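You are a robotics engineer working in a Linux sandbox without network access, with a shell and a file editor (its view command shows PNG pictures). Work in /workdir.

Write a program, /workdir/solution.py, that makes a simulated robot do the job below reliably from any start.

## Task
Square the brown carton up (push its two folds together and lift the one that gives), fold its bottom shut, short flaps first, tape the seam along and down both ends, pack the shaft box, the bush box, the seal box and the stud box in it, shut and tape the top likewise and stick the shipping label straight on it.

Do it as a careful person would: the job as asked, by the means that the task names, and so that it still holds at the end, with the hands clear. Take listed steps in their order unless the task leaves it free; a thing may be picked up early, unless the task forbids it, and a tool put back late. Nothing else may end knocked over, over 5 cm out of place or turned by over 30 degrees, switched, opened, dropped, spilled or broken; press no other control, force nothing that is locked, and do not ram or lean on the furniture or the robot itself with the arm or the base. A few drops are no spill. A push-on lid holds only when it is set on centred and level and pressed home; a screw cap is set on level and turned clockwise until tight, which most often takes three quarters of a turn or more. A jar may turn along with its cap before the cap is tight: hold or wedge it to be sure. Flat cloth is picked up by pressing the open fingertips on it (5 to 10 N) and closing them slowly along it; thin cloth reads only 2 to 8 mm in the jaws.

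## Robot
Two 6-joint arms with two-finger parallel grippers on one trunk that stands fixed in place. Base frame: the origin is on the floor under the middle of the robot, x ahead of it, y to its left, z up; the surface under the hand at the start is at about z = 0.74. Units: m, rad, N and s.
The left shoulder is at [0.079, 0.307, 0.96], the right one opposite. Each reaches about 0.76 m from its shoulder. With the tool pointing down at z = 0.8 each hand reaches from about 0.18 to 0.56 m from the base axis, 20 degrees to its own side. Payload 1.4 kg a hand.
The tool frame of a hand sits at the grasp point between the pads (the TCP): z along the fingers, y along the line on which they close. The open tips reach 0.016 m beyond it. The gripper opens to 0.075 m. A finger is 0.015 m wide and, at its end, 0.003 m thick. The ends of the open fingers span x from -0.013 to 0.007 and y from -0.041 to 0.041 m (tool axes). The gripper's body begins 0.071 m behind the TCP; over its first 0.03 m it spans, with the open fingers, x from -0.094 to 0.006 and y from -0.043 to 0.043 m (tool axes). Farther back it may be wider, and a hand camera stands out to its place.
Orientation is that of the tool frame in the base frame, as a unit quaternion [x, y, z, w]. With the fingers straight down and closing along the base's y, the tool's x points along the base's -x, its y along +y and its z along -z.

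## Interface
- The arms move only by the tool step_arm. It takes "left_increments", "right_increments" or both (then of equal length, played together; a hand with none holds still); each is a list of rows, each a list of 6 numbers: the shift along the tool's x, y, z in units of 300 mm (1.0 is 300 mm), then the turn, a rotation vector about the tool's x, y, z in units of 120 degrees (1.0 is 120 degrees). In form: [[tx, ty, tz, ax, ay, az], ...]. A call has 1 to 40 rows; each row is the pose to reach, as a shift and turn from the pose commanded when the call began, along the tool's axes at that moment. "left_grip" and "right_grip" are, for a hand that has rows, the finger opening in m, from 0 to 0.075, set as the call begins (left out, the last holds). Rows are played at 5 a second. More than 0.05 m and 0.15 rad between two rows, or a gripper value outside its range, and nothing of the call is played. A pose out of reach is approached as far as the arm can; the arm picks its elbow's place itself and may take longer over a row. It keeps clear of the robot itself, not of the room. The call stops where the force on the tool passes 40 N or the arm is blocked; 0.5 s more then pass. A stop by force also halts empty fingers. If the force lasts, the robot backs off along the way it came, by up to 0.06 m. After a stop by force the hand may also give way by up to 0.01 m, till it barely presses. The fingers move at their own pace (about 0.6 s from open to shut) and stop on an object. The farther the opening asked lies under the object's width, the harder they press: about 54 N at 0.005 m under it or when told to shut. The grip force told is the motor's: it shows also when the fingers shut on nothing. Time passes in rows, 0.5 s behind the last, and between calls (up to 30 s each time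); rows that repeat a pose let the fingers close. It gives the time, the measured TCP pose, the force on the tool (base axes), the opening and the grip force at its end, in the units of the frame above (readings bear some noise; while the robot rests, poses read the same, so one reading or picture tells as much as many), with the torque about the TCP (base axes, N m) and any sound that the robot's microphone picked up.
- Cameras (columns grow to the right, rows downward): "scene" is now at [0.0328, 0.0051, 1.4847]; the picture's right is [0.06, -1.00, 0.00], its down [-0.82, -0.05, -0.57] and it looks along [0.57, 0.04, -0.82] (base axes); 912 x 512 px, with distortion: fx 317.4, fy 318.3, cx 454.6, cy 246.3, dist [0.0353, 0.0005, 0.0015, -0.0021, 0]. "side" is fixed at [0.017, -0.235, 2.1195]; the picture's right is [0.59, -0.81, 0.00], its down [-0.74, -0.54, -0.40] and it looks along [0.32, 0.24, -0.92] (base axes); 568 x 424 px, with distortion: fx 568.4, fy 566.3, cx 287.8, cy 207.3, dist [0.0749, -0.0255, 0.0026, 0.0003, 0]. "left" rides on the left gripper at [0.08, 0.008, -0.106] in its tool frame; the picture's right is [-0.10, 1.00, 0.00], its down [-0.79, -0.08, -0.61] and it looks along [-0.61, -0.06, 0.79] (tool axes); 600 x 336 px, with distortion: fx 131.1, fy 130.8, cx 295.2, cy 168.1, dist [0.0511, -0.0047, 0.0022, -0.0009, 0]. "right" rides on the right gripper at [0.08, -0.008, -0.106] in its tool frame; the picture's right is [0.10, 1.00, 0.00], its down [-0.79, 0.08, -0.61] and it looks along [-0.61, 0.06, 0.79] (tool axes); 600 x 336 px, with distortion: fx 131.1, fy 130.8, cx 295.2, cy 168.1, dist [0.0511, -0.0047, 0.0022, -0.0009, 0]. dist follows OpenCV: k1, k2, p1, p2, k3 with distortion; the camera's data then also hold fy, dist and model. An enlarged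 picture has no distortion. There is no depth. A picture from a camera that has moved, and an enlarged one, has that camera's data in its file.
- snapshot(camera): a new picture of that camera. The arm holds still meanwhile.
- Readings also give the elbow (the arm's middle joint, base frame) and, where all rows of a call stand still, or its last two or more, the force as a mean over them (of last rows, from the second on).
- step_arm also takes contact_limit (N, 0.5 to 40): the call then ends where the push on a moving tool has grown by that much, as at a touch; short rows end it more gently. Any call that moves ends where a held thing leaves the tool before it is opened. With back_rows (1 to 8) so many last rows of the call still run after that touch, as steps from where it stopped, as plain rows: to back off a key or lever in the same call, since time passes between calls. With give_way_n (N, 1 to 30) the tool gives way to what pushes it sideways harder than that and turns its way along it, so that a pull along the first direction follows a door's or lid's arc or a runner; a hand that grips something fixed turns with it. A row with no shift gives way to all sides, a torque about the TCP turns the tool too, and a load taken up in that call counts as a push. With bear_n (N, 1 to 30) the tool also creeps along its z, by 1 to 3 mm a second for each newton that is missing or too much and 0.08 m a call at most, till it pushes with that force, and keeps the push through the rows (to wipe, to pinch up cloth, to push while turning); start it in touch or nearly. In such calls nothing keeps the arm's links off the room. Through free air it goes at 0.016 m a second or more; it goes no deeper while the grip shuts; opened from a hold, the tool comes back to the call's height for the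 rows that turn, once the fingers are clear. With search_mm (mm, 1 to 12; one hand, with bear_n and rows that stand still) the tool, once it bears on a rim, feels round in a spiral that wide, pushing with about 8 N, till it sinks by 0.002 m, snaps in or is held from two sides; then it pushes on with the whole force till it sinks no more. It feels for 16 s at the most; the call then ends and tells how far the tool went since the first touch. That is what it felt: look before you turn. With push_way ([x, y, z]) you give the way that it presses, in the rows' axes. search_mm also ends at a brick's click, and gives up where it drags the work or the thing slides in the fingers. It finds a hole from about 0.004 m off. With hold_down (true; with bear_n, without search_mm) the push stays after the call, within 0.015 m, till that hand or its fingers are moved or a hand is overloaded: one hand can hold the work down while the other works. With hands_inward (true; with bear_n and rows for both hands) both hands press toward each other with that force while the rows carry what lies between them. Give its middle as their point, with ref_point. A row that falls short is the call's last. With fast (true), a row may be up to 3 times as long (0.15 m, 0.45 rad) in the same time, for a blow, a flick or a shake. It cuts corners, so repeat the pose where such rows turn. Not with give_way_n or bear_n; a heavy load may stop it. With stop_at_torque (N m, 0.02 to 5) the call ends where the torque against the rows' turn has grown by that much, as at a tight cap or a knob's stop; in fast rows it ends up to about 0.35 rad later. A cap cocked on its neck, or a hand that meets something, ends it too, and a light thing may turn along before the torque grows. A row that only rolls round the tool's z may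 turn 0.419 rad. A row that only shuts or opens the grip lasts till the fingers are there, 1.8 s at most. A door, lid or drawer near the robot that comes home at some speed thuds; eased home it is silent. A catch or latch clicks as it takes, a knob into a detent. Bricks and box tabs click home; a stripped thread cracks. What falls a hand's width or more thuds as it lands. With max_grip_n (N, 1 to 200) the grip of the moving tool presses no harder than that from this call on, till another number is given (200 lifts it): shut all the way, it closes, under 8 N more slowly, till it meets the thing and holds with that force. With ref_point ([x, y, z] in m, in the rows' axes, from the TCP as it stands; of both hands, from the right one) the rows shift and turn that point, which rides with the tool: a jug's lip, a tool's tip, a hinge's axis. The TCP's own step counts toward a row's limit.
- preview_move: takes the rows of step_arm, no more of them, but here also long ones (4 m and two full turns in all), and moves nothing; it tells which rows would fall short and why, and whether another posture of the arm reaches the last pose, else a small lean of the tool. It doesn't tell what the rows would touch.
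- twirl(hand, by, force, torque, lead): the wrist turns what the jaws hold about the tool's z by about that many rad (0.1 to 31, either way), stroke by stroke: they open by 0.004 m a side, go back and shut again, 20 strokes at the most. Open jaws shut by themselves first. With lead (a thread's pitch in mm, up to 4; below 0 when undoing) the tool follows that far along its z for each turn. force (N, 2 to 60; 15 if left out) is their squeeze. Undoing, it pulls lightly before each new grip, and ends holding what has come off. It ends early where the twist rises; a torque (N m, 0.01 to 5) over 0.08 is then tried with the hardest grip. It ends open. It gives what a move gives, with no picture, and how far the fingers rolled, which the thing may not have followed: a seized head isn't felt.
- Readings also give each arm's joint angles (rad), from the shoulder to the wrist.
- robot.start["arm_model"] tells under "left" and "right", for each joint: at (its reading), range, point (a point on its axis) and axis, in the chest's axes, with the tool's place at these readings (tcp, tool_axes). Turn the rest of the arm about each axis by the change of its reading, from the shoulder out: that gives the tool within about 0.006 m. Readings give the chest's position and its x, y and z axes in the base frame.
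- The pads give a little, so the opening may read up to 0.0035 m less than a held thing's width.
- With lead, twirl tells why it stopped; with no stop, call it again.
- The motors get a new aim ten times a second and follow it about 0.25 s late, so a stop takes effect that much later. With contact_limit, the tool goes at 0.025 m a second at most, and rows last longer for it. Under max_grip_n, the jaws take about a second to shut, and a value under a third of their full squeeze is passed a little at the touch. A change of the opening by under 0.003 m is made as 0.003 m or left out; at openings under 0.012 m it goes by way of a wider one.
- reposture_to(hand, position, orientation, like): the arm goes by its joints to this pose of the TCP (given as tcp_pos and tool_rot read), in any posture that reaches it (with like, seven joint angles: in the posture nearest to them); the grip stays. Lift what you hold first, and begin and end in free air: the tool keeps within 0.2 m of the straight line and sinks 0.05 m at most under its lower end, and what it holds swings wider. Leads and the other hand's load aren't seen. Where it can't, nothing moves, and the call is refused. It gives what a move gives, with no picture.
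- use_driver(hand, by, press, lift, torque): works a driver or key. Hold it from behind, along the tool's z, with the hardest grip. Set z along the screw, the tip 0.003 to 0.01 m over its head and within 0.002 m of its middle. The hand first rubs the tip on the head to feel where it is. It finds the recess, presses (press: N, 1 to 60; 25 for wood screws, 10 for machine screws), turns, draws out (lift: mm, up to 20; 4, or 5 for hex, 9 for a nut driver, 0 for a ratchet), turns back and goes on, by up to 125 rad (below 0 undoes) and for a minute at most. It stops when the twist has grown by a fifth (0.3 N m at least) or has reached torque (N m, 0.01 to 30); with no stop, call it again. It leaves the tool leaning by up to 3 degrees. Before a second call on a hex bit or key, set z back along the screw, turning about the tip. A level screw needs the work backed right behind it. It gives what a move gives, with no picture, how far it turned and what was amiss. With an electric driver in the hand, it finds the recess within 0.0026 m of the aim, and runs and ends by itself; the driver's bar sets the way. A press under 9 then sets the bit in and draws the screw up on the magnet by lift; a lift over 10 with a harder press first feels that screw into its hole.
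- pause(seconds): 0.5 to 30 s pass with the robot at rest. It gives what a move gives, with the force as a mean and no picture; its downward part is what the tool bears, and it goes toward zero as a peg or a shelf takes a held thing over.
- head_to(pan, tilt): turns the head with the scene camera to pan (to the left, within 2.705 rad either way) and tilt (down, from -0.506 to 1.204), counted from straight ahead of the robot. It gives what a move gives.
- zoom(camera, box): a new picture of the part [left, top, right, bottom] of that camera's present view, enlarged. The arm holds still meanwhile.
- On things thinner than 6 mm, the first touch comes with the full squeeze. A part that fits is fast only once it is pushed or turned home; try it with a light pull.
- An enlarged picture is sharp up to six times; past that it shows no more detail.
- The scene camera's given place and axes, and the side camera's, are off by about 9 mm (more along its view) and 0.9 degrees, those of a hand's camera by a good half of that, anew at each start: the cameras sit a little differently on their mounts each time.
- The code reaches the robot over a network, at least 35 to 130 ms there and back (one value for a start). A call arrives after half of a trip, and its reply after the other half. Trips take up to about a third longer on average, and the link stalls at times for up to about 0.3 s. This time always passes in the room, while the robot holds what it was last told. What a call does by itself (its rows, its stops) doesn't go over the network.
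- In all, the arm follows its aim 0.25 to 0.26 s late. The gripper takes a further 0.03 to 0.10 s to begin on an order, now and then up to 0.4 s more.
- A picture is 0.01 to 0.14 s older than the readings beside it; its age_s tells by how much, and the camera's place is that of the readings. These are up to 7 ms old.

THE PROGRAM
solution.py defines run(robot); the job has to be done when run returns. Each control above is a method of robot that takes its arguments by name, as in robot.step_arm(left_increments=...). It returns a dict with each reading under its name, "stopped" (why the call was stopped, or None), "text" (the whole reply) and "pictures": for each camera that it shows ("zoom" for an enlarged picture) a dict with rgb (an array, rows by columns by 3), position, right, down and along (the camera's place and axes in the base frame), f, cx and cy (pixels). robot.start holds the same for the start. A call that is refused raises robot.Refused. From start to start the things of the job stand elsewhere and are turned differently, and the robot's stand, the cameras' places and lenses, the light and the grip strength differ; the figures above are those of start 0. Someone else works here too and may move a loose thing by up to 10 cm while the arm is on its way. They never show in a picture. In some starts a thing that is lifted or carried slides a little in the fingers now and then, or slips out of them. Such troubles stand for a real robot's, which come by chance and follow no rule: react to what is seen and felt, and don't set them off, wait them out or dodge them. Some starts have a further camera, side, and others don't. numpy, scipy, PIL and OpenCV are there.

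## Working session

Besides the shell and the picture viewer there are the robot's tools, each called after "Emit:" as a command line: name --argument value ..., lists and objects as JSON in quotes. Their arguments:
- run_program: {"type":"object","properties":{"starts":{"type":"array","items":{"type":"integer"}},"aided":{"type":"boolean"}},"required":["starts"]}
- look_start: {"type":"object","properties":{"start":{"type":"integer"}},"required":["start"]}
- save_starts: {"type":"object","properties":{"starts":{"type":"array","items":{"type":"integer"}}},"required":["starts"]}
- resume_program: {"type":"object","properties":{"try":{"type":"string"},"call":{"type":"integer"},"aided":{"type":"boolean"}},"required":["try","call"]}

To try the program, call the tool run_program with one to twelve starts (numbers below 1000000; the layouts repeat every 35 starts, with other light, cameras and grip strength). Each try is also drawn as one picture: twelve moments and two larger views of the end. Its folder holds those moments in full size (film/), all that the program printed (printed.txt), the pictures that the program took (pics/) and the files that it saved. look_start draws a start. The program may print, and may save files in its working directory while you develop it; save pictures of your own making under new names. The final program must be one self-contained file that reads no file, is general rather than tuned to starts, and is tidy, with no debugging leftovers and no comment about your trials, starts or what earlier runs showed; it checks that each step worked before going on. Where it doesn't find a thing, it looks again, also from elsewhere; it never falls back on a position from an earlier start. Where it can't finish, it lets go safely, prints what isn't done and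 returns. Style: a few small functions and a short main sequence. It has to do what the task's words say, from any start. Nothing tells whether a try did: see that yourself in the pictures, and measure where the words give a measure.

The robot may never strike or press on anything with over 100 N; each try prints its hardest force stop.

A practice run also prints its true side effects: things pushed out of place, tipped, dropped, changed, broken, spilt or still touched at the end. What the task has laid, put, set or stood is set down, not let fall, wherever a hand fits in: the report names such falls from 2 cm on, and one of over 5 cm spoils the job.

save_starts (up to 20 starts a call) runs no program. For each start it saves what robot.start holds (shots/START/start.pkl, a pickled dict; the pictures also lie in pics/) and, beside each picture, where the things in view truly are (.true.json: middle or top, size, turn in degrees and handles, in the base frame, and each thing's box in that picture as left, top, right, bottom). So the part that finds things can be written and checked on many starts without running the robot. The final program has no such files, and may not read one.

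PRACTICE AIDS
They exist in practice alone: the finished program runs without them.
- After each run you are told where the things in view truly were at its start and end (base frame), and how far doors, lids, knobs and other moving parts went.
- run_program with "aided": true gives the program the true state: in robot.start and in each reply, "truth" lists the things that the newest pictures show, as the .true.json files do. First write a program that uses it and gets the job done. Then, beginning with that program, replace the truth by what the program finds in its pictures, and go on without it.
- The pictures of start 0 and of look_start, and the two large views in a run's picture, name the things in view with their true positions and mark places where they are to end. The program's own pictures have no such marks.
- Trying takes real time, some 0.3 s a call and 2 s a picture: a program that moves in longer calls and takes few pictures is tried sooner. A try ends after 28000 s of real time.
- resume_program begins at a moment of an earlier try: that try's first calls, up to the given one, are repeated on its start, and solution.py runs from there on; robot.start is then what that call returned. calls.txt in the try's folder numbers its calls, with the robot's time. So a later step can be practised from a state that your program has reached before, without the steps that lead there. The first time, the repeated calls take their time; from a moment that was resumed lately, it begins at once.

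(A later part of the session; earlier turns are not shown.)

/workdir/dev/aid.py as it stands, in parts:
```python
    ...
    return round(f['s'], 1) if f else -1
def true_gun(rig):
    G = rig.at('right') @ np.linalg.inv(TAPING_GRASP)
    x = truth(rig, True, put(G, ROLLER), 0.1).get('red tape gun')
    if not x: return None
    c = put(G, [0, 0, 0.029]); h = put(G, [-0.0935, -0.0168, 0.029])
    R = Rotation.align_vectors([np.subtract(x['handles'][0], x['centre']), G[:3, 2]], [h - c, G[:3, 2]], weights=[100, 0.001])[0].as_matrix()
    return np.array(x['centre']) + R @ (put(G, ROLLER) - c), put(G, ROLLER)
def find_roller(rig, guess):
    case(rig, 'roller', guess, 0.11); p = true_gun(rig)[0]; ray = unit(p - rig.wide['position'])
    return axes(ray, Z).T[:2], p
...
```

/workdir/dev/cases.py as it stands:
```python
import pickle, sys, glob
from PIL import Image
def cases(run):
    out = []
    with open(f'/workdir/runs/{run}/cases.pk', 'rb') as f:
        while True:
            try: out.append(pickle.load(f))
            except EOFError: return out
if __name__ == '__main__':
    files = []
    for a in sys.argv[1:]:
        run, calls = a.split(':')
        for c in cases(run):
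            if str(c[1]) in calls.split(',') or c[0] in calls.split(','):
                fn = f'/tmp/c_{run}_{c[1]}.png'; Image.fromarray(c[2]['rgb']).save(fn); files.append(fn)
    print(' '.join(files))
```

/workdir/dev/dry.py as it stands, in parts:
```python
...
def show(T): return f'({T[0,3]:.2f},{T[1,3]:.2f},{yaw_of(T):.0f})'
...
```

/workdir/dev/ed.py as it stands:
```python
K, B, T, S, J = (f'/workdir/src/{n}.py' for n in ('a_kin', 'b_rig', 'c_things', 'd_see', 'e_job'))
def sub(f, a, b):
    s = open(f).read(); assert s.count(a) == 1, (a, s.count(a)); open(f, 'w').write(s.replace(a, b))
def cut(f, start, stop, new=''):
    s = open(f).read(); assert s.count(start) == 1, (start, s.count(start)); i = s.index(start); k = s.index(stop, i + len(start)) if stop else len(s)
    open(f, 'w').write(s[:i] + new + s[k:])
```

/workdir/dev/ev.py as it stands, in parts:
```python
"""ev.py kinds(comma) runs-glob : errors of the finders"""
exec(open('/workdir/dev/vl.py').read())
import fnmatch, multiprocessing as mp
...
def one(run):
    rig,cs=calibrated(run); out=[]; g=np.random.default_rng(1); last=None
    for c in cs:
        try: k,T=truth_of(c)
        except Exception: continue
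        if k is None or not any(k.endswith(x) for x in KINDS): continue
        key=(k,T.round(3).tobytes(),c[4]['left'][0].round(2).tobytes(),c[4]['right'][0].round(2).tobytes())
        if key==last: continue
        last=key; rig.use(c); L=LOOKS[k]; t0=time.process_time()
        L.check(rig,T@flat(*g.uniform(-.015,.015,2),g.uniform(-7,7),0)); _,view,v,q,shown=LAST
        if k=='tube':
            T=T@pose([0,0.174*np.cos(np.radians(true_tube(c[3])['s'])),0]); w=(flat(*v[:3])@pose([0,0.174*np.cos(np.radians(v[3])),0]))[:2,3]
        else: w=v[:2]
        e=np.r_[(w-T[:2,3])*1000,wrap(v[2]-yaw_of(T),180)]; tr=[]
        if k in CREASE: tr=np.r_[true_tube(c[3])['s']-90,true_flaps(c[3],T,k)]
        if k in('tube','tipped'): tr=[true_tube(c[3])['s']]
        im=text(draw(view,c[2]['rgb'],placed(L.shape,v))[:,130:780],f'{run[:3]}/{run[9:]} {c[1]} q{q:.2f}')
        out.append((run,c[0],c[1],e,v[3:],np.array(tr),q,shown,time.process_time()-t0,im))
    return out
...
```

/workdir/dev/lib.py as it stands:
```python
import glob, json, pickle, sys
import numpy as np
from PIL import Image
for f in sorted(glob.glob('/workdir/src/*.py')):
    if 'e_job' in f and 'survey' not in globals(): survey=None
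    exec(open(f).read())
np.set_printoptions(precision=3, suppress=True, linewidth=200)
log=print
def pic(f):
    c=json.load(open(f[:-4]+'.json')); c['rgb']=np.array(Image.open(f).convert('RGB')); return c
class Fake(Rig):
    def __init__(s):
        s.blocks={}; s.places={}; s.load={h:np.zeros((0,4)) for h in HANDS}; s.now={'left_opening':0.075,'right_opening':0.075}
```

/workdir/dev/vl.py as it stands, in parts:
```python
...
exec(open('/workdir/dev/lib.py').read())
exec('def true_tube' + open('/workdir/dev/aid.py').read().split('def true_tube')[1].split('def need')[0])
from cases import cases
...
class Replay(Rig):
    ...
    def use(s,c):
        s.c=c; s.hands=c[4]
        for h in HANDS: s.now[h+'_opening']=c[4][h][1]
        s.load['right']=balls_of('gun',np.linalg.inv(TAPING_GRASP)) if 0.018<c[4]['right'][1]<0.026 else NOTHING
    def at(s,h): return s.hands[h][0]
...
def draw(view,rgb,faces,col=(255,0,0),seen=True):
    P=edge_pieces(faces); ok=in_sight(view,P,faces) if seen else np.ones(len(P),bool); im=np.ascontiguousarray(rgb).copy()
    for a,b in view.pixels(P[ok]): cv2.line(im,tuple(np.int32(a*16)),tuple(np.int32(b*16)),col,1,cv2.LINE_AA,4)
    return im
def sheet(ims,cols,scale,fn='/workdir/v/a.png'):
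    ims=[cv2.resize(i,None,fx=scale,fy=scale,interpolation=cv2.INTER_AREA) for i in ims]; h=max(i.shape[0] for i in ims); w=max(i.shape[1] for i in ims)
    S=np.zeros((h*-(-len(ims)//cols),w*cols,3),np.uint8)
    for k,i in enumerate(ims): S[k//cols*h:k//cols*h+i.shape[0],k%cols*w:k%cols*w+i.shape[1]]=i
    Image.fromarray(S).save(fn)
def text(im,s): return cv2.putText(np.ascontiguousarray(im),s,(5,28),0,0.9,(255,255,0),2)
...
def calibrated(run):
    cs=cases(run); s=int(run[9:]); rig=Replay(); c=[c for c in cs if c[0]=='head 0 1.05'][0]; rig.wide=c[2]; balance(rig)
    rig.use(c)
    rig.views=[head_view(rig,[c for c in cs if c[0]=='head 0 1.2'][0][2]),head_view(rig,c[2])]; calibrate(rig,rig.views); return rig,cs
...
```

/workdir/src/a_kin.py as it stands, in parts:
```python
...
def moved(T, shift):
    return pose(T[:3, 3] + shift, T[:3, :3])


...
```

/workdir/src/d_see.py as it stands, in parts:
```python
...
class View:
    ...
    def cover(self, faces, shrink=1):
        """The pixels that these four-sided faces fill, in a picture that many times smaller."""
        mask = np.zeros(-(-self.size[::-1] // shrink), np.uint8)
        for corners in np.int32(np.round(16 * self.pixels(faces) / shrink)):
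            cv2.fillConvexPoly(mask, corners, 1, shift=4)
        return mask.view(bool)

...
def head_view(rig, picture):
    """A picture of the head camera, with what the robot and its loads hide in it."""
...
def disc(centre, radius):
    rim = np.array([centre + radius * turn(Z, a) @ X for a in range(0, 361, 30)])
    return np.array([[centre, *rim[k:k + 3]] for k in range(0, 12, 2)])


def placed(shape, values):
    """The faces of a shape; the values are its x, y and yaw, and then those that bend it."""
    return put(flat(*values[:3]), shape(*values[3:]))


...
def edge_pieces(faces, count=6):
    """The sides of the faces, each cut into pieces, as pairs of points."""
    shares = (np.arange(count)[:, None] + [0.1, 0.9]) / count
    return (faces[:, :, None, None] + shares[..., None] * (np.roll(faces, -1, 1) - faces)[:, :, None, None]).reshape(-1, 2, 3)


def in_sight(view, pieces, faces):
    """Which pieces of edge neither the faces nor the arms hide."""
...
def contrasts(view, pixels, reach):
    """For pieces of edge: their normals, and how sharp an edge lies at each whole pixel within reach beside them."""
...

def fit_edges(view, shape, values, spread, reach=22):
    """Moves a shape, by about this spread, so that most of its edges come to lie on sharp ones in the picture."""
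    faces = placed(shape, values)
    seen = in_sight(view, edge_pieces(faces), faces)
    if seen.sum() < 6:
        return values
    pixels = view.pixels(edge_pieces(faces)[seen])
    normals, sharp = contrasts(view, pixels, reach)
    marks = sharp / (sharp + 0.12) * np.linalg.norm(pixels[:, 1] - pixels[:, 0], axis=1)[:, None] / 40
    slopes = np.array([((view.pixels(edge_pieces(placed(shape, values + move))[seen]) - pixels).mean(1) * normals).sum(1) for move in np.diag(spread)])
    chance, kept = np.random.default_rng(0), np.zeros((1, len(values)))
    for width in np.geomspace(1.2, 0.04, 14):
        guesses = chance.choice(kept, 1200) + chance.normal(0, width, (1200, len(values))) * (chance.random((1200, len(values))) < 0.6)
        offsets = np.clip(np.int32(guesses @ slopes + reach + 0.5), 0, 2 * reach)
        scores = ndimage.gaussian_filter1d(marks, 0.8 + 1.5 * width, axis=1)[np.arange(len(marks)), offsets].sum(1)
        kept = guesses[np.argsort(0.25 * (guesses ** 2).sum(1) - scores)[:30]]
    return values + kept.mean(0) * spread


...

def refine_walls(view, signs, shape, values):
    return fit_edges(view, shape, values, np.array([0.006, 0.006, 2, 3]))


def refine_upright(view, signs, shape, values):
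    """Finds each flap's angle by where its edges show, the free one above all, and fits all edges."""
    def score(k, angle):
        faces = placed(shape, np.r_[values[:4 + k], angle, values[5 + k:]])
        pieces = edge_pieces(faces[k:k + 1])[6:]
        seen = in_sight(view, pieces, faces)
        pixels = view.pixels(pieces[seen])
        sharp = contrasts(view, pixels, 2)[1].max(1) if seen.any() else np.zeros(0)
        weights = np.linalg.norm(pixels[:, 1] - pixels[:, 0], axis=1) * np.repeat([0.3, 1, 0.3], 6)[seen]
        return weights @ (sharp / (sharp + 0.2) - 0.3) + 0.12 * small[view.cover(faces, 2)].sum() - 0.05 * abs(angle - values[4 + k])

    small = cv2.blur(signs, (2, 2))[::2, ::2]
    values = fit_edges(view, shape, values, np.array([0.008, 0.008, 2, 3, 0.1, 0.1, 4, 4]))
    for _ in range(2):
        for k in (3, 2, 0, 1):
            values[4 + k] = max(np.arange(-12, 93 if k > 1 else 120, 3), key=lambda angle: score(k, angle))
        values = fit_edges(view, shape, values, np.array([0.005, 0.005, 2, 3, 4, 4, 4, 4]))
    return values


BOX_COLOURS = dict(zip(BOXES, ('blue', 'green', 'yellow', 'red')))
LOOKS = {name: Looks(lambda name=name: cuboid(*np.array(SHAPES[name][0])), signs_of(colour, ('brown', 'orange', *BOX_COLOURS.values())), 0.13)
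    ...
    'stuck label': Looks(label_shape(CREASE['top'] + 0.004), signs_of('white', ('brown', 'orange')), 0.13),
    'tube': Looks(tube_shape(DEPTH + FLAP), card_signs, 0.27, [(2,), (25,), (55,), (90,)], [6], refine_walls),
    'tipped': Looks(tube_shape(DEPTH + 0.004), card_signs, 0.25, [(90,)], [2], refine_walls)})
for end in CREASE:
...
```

View /workdir/v/a.png

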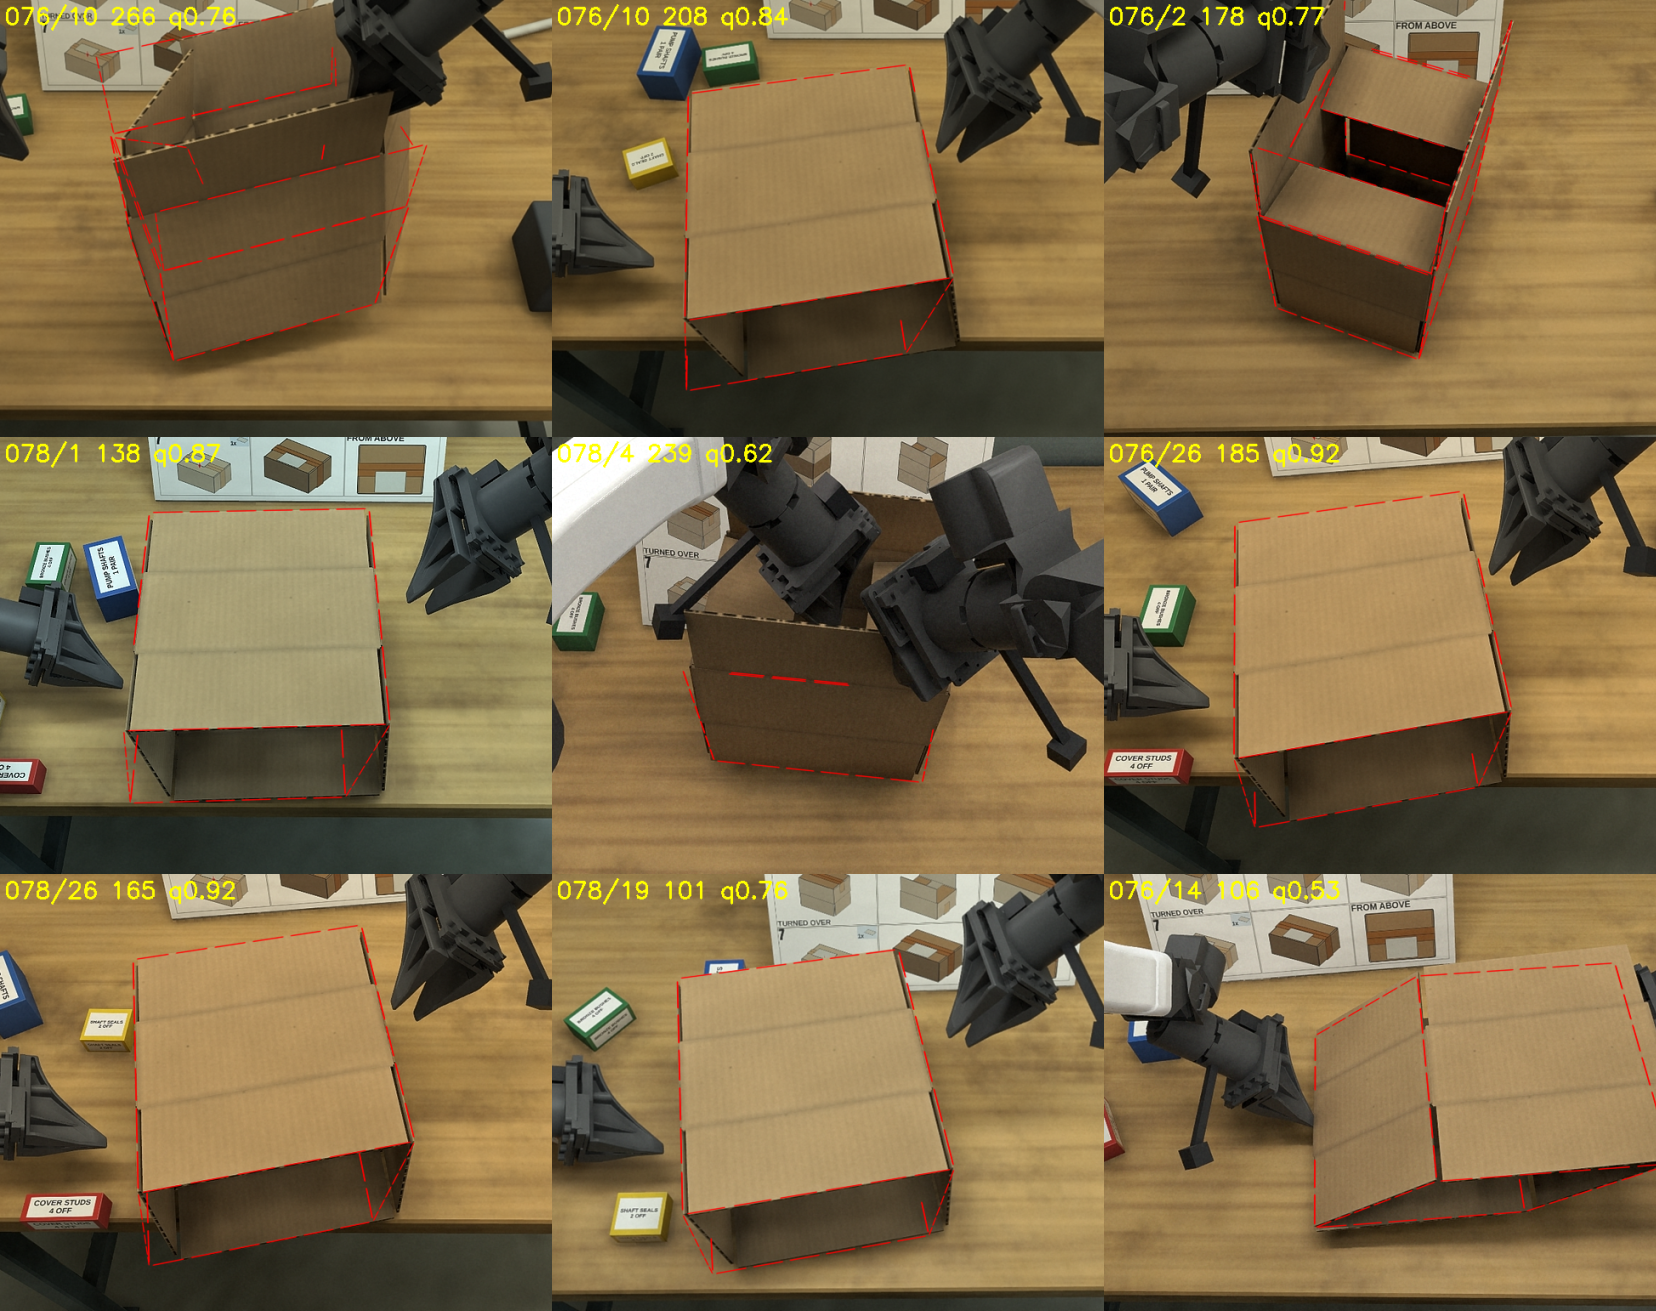

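```bash
cd /workdir && cat > /tmp/e1.py <<'EOF'
exec(open('/workdir/dev/ed.py').read())
sub(S, '''def fit_edges(view''', '''def sharpness(view, faces, weights=1):
    """How much of the edges that should show of these faces does show."""
    pieces = edge_pieces(faces)
    seen = in_sight(view, pieces, faces) & (np.asarray(weights) > 0)
    pixels = view.pixels(pieces[seen])
    sharp = contrasts(view, pixels, 2)[1].max(1) if seen.any() else np.zeros(0)
    return (seen * weights)[seen] * np.linalg.norm(pixels[:, 1] - pixels[:, 0], axis=1) @ (sharp / (sharp + 0.2) - 0.3)


def fit_edges(view''')
cut(S, 'def refine_upright', 'BOX_COLOURS', '''def refine_tube(view, signs, shape, values):
    starts = {max(2, round(values[3]) + more) for more in (-10, 0, 10, 20)}
    fits = [fit_edges(view, shape, np.r_[values[:3], shear], np.array([0.006, 0.006, 2, 3.5])) for shear in starts]
    return refine_walls(view, signs, shape, max(fits, key=lambda fit: sharpness(view, placed(shape, fit)) - 100 * (fit[3] < -2)))


def refine_upright(view, signs, shape, values):
    """Finds each flap's angle by where its edges show, the free one above all, and fits all edges."""
    def score(k, angle):
        faces = placed(shape, np.r_[values[:4 + k], angle, values[5 + k:]])
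        weights = np.kron(np.eye(8)[k], np.repeat([0, 0.3, 1, 0.3], 6))
        return sharpness(view, faces, weights) + 0.12 * small[view.cover(faces, 2)].sum() - 0.05 * abs(angle - values[4 + k])

    small = cv2.blur(signs, (2, 2))[::2, ::2]
    values = fit_edges(view, shape, values, np.array([0.008, 0.008, 2, 3, 0.1, 0.1, 4, 4]))
    for _ in range(2):
        for k in (3, 2, 0, 1):
            values[4 + k] = max(np.arange(-12, 93 if k > 1 else 120, 3), key=lambda angle: score(k, angle))
        values = fit_edges(view, shape, values, np.array([0.005, 0.005, 2, 3, 4, 4, 4, 4]))
    return values


''')
sub(S, "[(2,), (25,), (55,), (90,)], [6], refine_walls)", "[(2,), (25,), (55,), (90,)], [6], refine_tube)")
sub(S, "[(90,)], [2], refine_walls)", "[(90,)], [0], refine_walls)")
EOF
python3 /tmp/e1.py; time N=40 python3 dev/ev.py shut,tube '07[68]*' 2>&1 | tail -50
```

```text
bottom shut 51 median [-1.6  0.6  1.2] p90 [5.6 4.2 6.8] q [0.42 0.51 0.7 ] shown [0.49 0.6  0.95] cpu 0.1
flat 89 median [-0.8 -3.1  0.2] p90 [3.7 4.2 0.5] q [0.42 0.78 0.88] shown [0.88 0.91 1.  ] cpu 0.3
shear 32 median [-2.  -2.4  0. ] p90 [3.3 4.6 0.6] q [0.66 0.76 0.84] shown [0.98 0.98 1.  ] cpu 0.3
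26 bad
  078_start19 bottom shut 233 [-21.9  19.9   1.2] [-2.] [] q 0.42 shown 0.90
  078_start8 bottom shut 289 [-22.   15.1   0.7] [4.] [] q 0.54 shown 0.56
  078_start19 bottom shut 282 [ -0.1  -1.4 -11.3] [-2.] [] q 0.42 shown 0.95
  076_start14 flat 106 [19.7  0.7  0.4] [37.] [32.] q 0.54 shown 1.00
  078_start1 bottom shut 327 [-9.3 -3.3 -8. ] [1.] [] q 0.65 shown 0.95
  078_start7 bottom shut 324 [ 9.1 15.4 -7.6] [-2.] [] q 0.68 shown 0.55
  078_start19 bottom shut 296 [-2.3 -3.7 -7.4] [3.] [] q 0.47 shown 0.95
  078_start19 bottom shut 289 [-2.7 -3.8 -7.4] [3.] [] q 0.46 shown 0.95
  076_start14 flat 118 [15.   1.8  0.1] [42.] [40.] q 0.42 shown 1.00
  078_start1 bottom shut 240 [-4.6 -6.   6.8] [-2.] [] q 0.65 shown 0.75
  078_start8 bottom shut 297 [1.9 1.  1.3] [-6.] [] q 0.42 shown 1.00
  078_start14 shear 105 [-0.9  8.7  0.1] [50.] [53.] q 0.82 shown 1.00
  076_start2 bottom shut 244 [-1.2  3.4  1.3] [-1.] [] q 0.51 shown 0.74
  078_start19 bottom shut 202 [-1.6  3.2  1.8] [-3.] [] q 0.52 shown 0.73
  078_start8 bottom shut 223 [-1.7  4.8  1. ] [-1.] [] q 0.53 shown 0.77
  076_start0 shear 164 [ 1.2 -6.3  0. ] [41.] [36.] q 0.85 shown 0.98
  076_start19 bottom shut 204 [0.3 1.9 2. ] [-4.] [] q 0.58 shown 0.80
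  078_start7 bottom shut 256 [-5.7  4.2  1.9] [0.] [] q 0.64 shown 0.60
  078_start19 bottom shut 275 [0.  0.9 1.5] [-4.] [] q 0.60 shown 1.00
  078_start4 bottom shut 440 [-0.6  0.6  1.4] [-4.] [] q 0.61 shown 1.00
  078_start24 flat 22 [ 0.5 -4.1  0.1] [3.] [2.] q 0.61 shown 1.00
  076_start26 flat 56 [-3.7 -5.5  0.2] [2.] [2.] q 0.91 shown 1.00
  078_start26 bottom shut 331 [-5.6  3.4  0.6] [-1.] [] q 0.84 shown 0.60
  078_start4 bottom shut 330 [-1.8  2.2  1.4] [-2.] [] q 0.62 shown 0.77
  078_start24 flat 61 [ 0.6 -4.7 -0.2] [3.] [2.] q 0.63 shown 1.00
  076_start14 flat 51 [-4.8 -4.   0.3] [2.] [2.] q 0.86 shown 0.88
real	0m33.096s
user	0m51.090s
sys	0m2.174s
```

View /workdir/v/a.png

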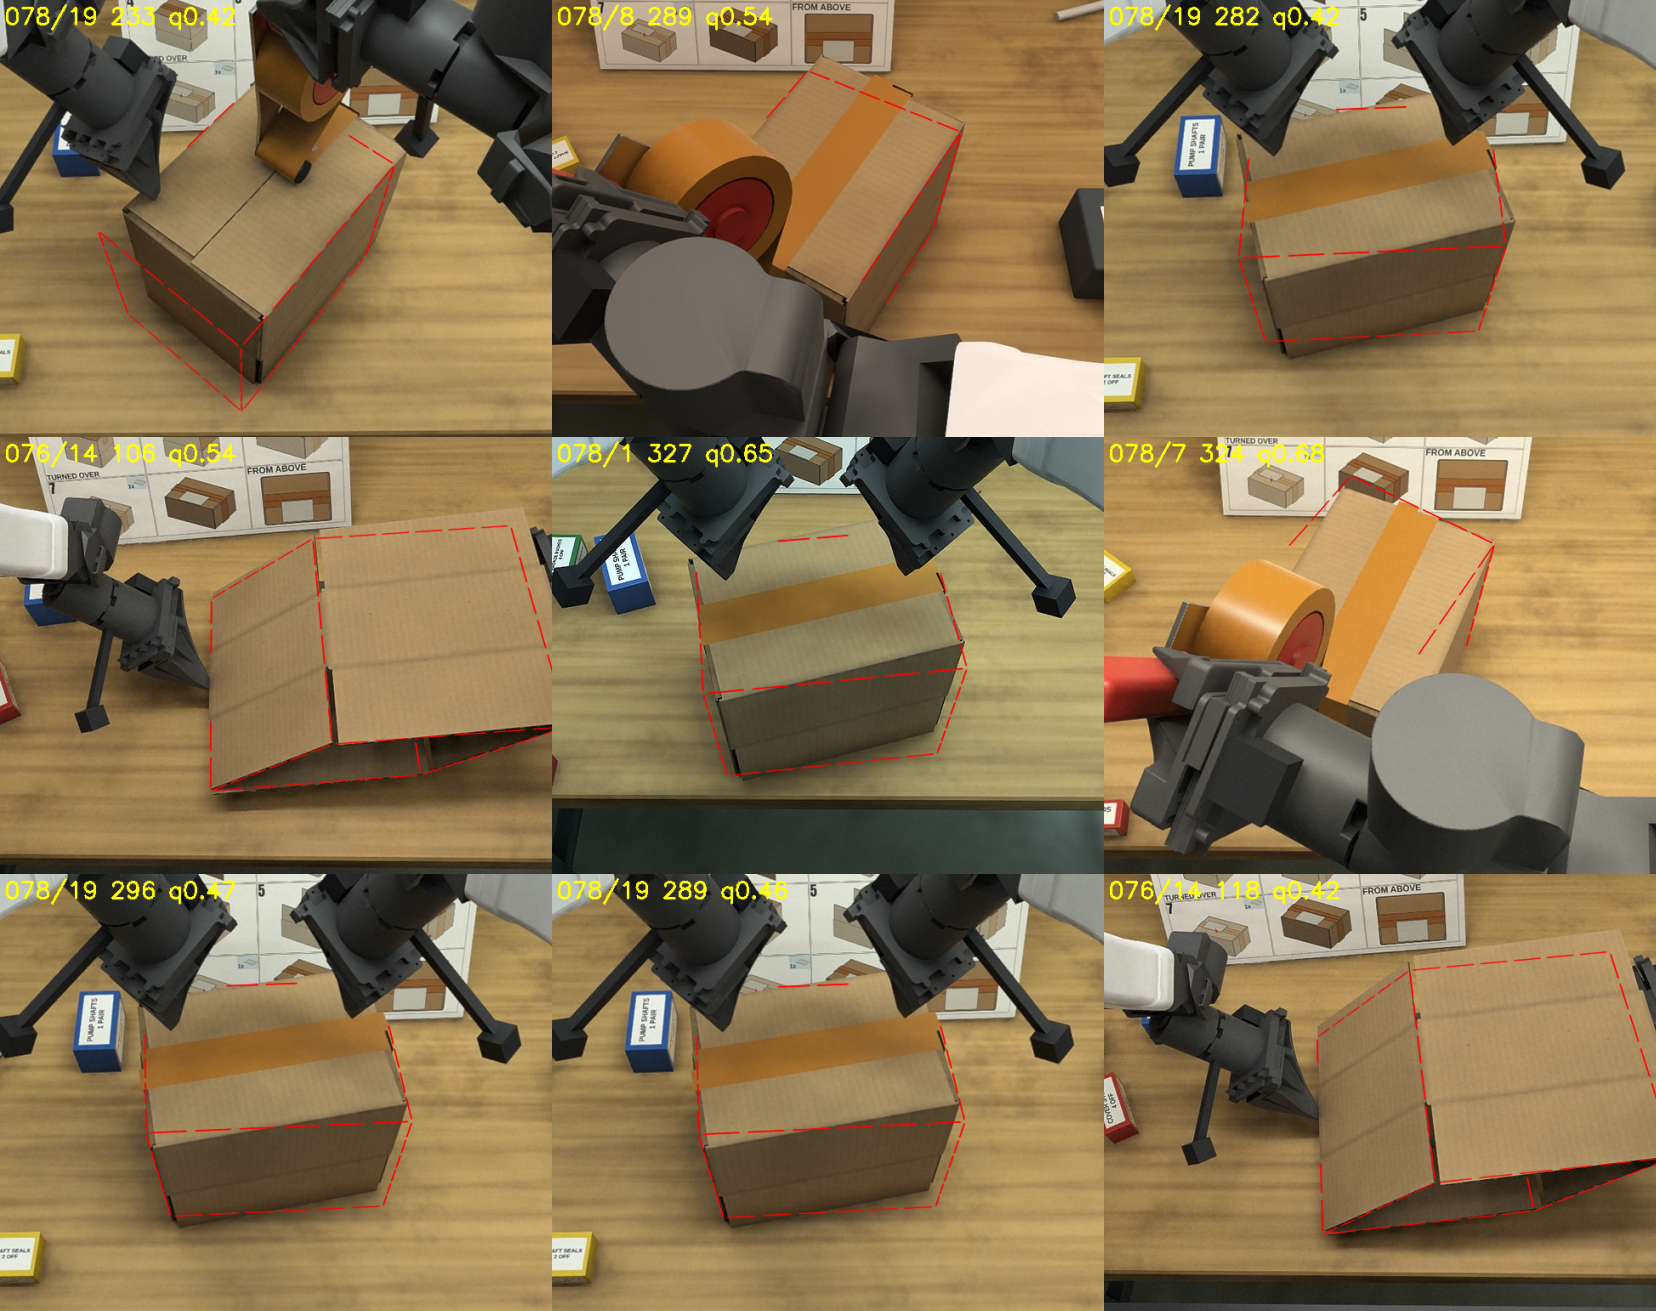

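```bash
cd /workdir && cat > /tmp/e1.py <<'EOF'
exec(open('/workdir/dev/ed.py').read())
cut(S, 'def refine_walls', 'def refine_upright', '''def refine_walls(view, signs, shape, values, bends=(3,)):
    """Fits the edges from several beginnings, since shadows and the leaflet can lead the outline astray."""
    spread = np.r_[0.007, 0.007, 2.5, bends]
    for moves in ((0.016, 0.016, 7), (0.008, 0.008, 4)):
        starts = [values] + [values + sign * move for move in np.eye(3, len(values)) * np.c_[list(moves)] for sign in (1, -1)]
        values = max((fit_edges(view, shape, start, spread) for start in starts), key=lambda fit: sharpness(view, placed(shape, fit)) - fit[3] ** 2 * (abs(values[3]) < 0))
    return values


def refine_tube(view, signs, shape, values):
    starts = {max(2, round(values[3]) + more) for more in (-10, 0, 10, 20)}
    fits = [fit_edges(view, shape, np.r_[values[:3], shear], np.array([0.006, 0.006, 2, 3.5])) for shear in starts]
    return fit_edges(view, shape, max(fits, key=lambda fit: sharpness(view, placed(shape, fit)) - 100 * (fit[3] < -2)), np.array([0.005, 0.005, 2, 3]))


''')
sub(S, '''    spread = np.r_[0.007, 0.007, 2.5, bends]
    for moves in ((0.016, 0.016, 7), (0.008, 0.008, 4)):
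        starts = [values] + [values + sign * move for move in np.eye(3, len(values)) * np.c_[list(moves)] for sign in (1, -1)]
        values = max((fit_edges(view, shape, start, spread) for start in starts), key=lambda fit: sharpness(view, placed(shape, fit)) - fit[3] ** 2 * (abs(values[3]) < 0))
    return values
''', '''    spread = np.r_[0.007, 0.007, 2.5, bends]
    for _ in range(2):
        starts = [np.r_[values[:3] + move, given] for move in np.vstack([np.zeros(3), np.diag([0.016, 0.016, 7]), -np.diag([0.016, 0.016, 7])])]
        values = max((fit_edges(view, shape, start, spread) for start in starts), key=lambda fit: sharpness(view, placed(shape, fit)))
    return values
'''.replace("    spread = np.r_[0.007, 0.007, 2.5, bends]","    spread, given = np.r_[0.007, 0.007, 2.5, bends], values[3:]"))
sub(S, "    values = fit_edges(view, shape, values, np.array([0.008, 0.008, 2, 3, 0.1, 0.1, 4, 4]))\n", "    values = refine_walls(view, signs, shape, values, (3, 0.1, 0.1, 4, 4))\n")
s=open('/workdir/dev/ev.py').read().replace("        im=text(","""        F=placed(L.shape,v); P=edge_pieces(F); px=view.pixels(P[in_sight(view,P,F)]); ln=np.linalg.norm(px[:,1]-px[:,0],axis=1)
        if os.environ.get('EDGE') and len(px): q=ln@(contrasts(view,px,2)[1].max(1)>0.07)/ln.sum()
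        im=text("""); open('/workdir/dev/ev.py','w').write(s)
EOF
python3 /tmp/e1.py; time EDGE=1 N=40 python3 dev/ev.py shut,bottom,top,tube '07[68]*' 2>&1 | tail -50
```

```text
bottom ajar 9 median [0.6 0.5 1.4] p90 [1.1 1.6 1.7] q [0.92 0.92 0.98] shown [1. 1. 1.] cpu 2.3
bottom open 89 median [ 0.7 -0.5  1.4] p90 [3.7 2.  2. ] q [0.45 0.66 0.79] shown [0.5  0.91 1.  ] cpu 2.3
bottom shut 51 median [-0.6  0.3  1.4] p90 [3.3 2.6 1.7] q [0.89 0.92 0.97] shown [0.49 0.64 0.95] cpu 0.4
flat 89 median [-0.8 -3.   0.1] p90 [3.5 4.3 0.5] q [0.56 0.69 0.77] shown [0.88 0.91 1.  ] cpu 0.3
shear 32 median [-1.9 -2.3 -0. ] p90 [3.3 5.5 0.6] q [0.74 0.81 0.98] shown [0.98 0.98 1.  ] cpu 0.3
23 bad
  076_start10 bottom open 266 [-47.   32.8   4.7] [ -5.  -1.   7. -13.  27.] [-31.  12.   4.  -2. -23.] q 0.55 shown 0.96
  078_start4 bottom open 239 [ 5.6  2.1 -1.8] [-1. 90. 90.  9. 64.] [ -2. 101. 101.  10.  -2.] q 0.66 shown 0.50
  076_start14 flat 106 [19.7  0.7  0.4] [37.] [32.] q 0.57 shown 1.00
  076_start0 bottom open 202 [ 4.8 16.4  1.5] [ -6.  12. -16.  10.   1.] [-18.   2.  -0.   1.   1.] q 0.45 shown 0.96
  076_start14 flat 118 [15.   1.9  0.1] [42.] [40.] q 0.56 shown 1.00
  078_start4 bottom open 254 [-0.7 -1.2  0.9] [ -1. 109.  86.   7.   0.] [ -2. 101. 101.   6.  -1.] q 0.90 shown 0.69
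  078_start14 shear 105 [-0.9  8.9  0.1] [50.] [53.] q 0.83 shown 1.00
  076_start0 shear 164 [ 1.4 -6.2  0.1] [42.] [36.] q 0.85 shown 0.98
  076_start2 bottom open 178 [1.8 7.5 4.2] [ -6.  99. 100.   6.  -9.] [ -2. 101. 100.   1.   0.] q 0.85 shown 0.93
  078_start12 flat 22 [-3.9 -0.6 -0.3] [6.] [2.] q 0.56 shown 0.94
  076_start26 bottom open 223 [ 2.  -0.4  1.3] [ -2. 103.  90.   3.   1.] [ -2.  96. 100.   0.   0.] q 0.79 shown 1.00
  076_start5 bottom open 191 [-1.8 -0.7  1.1] [ -1. 100.  99.   2.   1.] [ 1. 98. 95.  0.  1.] q 0.61 shown 0.99
  076_start26 flat 56 [-3.1 -5.8  0.1] [3.] [2.] q 0.77 shown 1.00
  076_start14 flat 51 [-5.2 -3.8  0.3] [3.] [2.] q 0.86 shown 0.88
  076_start5 bottom open 194 [-0.9 -0.7  1.2] [ -1. 100. 100.   1.   2.] [ 1. 98. 95.  0.  1.] q 0.62 shown 1.00
  076_start25 bottom open 127 [ 5.8 -2.6  1.4] [-6.  0.  1.  3.  0.] [-6.  0.  0.  0. nan] q 0.69 shown 1.00
  076_start3 bottom open 116 [ 3.2 -1.   2.7] [-4. -1.  3.  4.  1.] [-3. -1.  0.  0. nan] q 0.63 shown 1.00
  078_start1 bottom open 150 [3.3 0.  0.5] [6. 2. 1. 5. 1.] [ 6.  0.  0.  0. nan] q 0.63 shown 1.00
  076_start2 bottom open 164 [ 3.2 -1.   1.1] [-2. 92. 91.  3.  0.] [ -2. 101. 100.   0.   0.] q 0.82 shown 1.00
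  076_start10 bottom open 222 [ 4.8 -2.   2.2] [-8.  0.  3.  5.  1.] [-7.  0. -0.  0.  1.] q 0.64 shown 1.00
  078_start7 flat 51 [-2.7 -5.5 -0.1] [3.] [2.] q 0.77 shown 1.00
  076_start0 shear 174 [-1.8 -5.8  0.1] [94.] [93.] q 1.00 shown 1.00
  076_start2 bottom open 162 [ 2.7 -1.2  0.8] [-2. 92. 91.  4. -3.] [ -2. 101. 100.   0.   0.] q 0.80 shown 1.00
real	2m45.561s
user	4m45.036s
sys	0m2.736s
```

View /workdir/v/a.png

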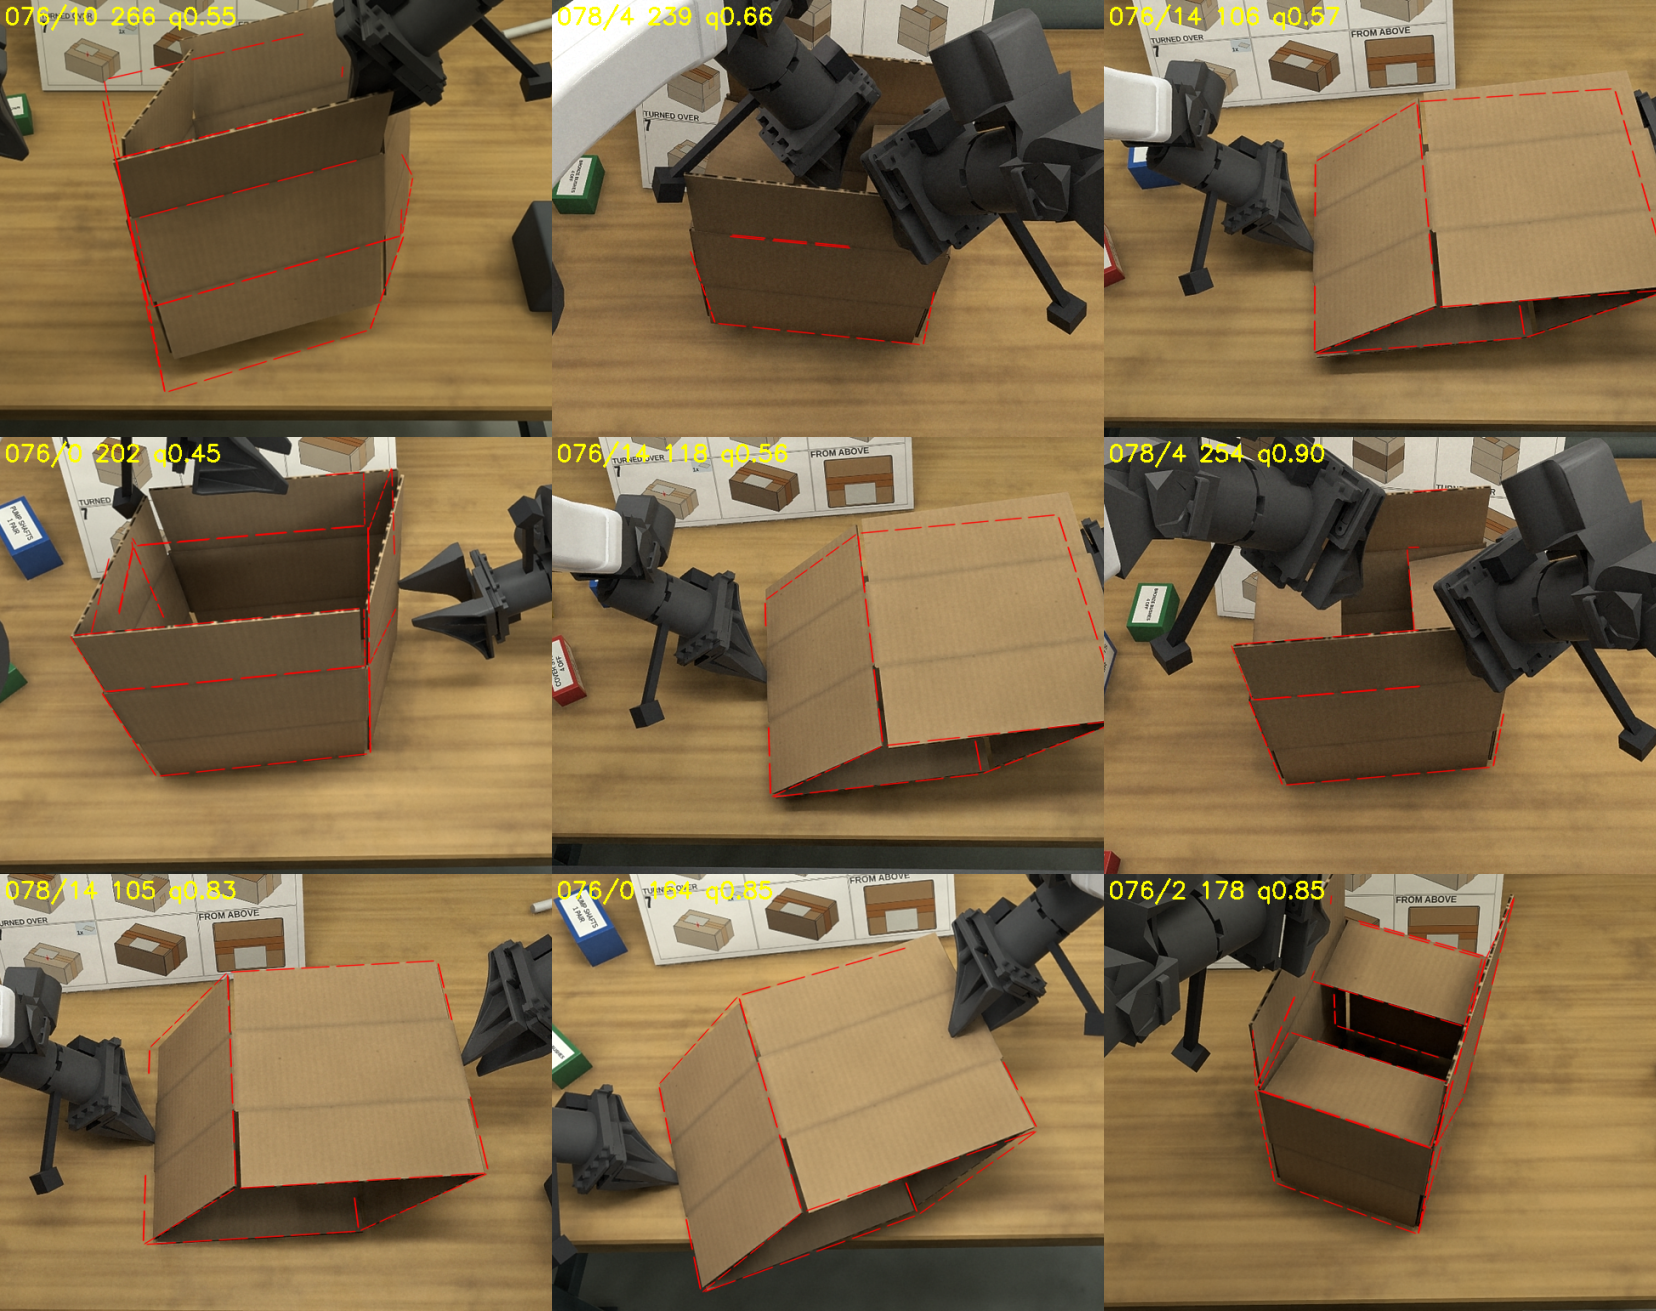

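```bash
cd /workdir && N=14 python3 dev/ev.py box,gun,label '078*' 2>&1 | tail -24
```

```text
bush box 19 median [-0.1 -0.6  0.7] p90 [3.  2.6 1.5] q [0.63 0.88 0.95] shown [0.18 0.71 1.  ] cpu 0.1
feeder 12 median [-0.3 -0.6  0. ] p90 [1.5 1.6 0.9] q [0.9 0.9 0.9] shown [1. 1. 1.] cpu 0.1
gun 43 median [-3.1  1.6  1.5] p90 [6.7 7.2 4.3] q [0.   0.81 0.89] shown [0.   0.44 1.  ] cpu 0.2
seal box 19 median [-1.  -0.7  0.1] p90 [2.9 1.8 1.8] q [0.66 0.78 0.92] shown [0.11 0.63 1.  ] cpu 0.1
shaft box 18 median [-1.  -0.3  0.3] p90 [4.2 2.9 2.3] q [0.64 0.83 0.95] shown [0.52 0.55 1.  ] cpu 0.1
stud box 22 median [ 0.1 -0.6  0.1] p90 [3.6 2.  4.5] q [0.62 0.73 0.94] shown [0.02 0.16 0.98] cpu 0.1
30 bad
  078_start19 gun 186 [-0.8  8.4 14.1] [] [] q 0.90 shown 0.21
  078_start8 stud box 70 [ 3.7 -1.5 -9.9] [] [] q 0.77 shown 0.20
  078_start26 gun 250 [-4.3  6.4  4.8] [] [] q 0.00 shown 0.00
  078_start7 stud box 95 [ 5.6 -1.1 -7.3] [] [] q 0.99 shown 0.02
  078_start34 gun 39 [11.6  9.2  5.7] [] [] q 0.71 shown 0.47
  078_start12 gun 39 [11.6  8.3  5.2] [] [] q 0.81 shown 0.46
  078_start26 shaft box 97 [ 4.3 -0.5 -5.3] [] [] q 0.85 shown 0.52
  078_start4 stud box 94 [ 2.4  0.1 -4.3] [] [] q 0.97 shown 0.16
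  078_start14 gun 39 [5.6 8.5 4.7] [] [] q 0.74 shown 0.43
  078_start24 gun 39 [10.   1.2  2.7] [] [] q 0.79 shown 0.47
  078_start24 seal box 93 [ 8.6 -0.7 -1.8] [] [] q 0.66 shown 0.68
  078_start7 seal box 25 [-0.3 -0.9 -3.3] [] [] q 0.80 shown 1.00
  078_start7 gun 39 [ 6.1 -5.4  1.2] [] [] q 0.89 shown 0.49
  078_start19 gun 39 [ 6.7 -3.7  0.7] [] [] q 0.84 shown 0.48
```

View /workdir/v/a.png

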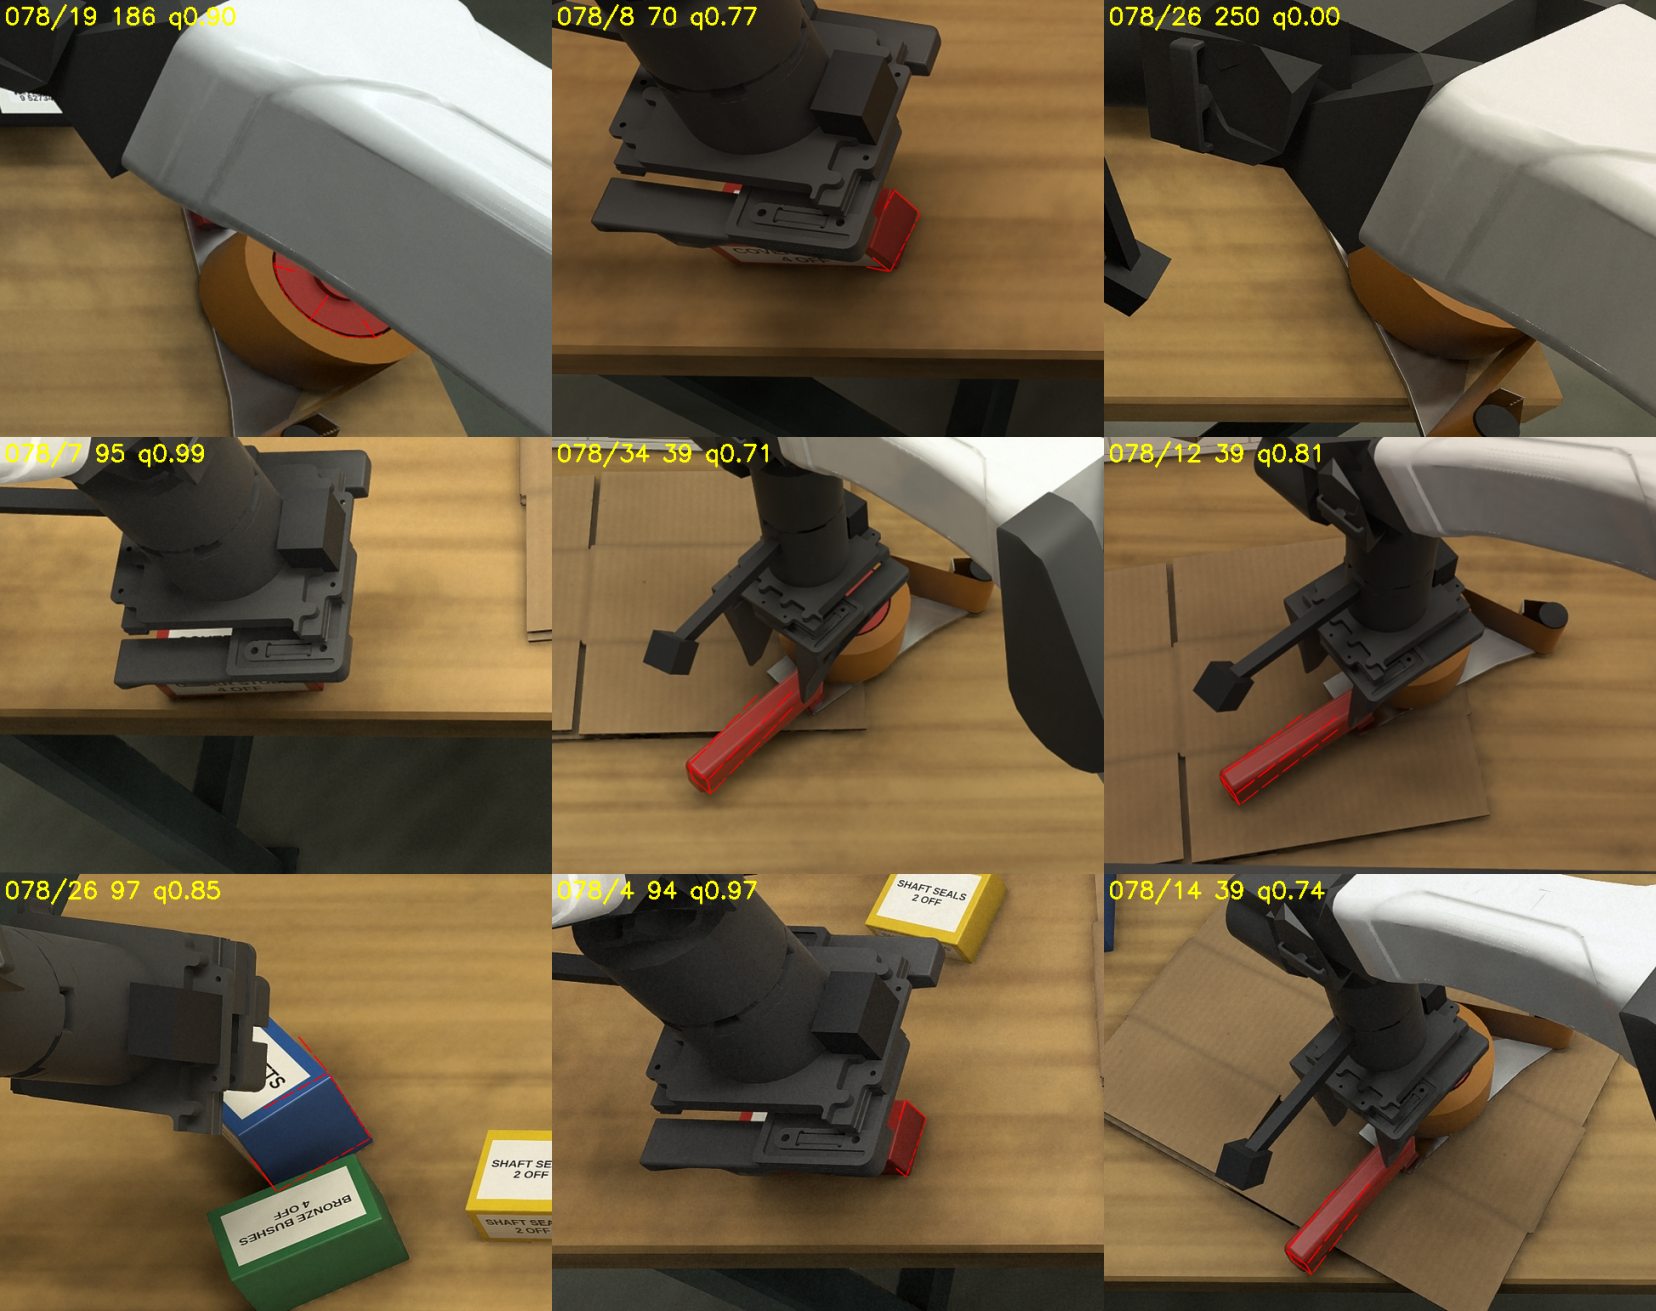

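```bash
cd /workdir && cat > /tmp/v1.py <<'EOF'
exec(open('/workdir/dev/vl.py').read())
exec('def true_gun' + open('/workdir/dev/aid.py').read().split('def true_gun')[1].split('def find_roller')[0])
ims=[]
for run in ('078_start19','078_start7','078_start1','078_start14','078_start26'):
    rig,cs=calibrated(run)
    for c in cs:
        if c[0]!='roller': continue
        rig.use(c); truth=lambda *a: c[3]; v=head_view(rig,c[2]); p,g=true_gun(rig); G=rig.at('right')@np.linalg.inv(TAPING_GRASP)
        im=draw(v,c[2]['rgb'],put(moved(G,p-g),disc(ROLLER+0.027*Z,0.0125)),(0,255,0),False)
        u=np.int32(v.pixels(g)); im=np.pad(im,((200,200),(200,200),(0,0)))[u[1]+40:u[1]+360,u[0]+40:u[0]+360]; ims.append(im)
print(len(ims)); sheet(ims,7,0.75)
EOF
python3 /tmp/v1.py
```

```text
35
```

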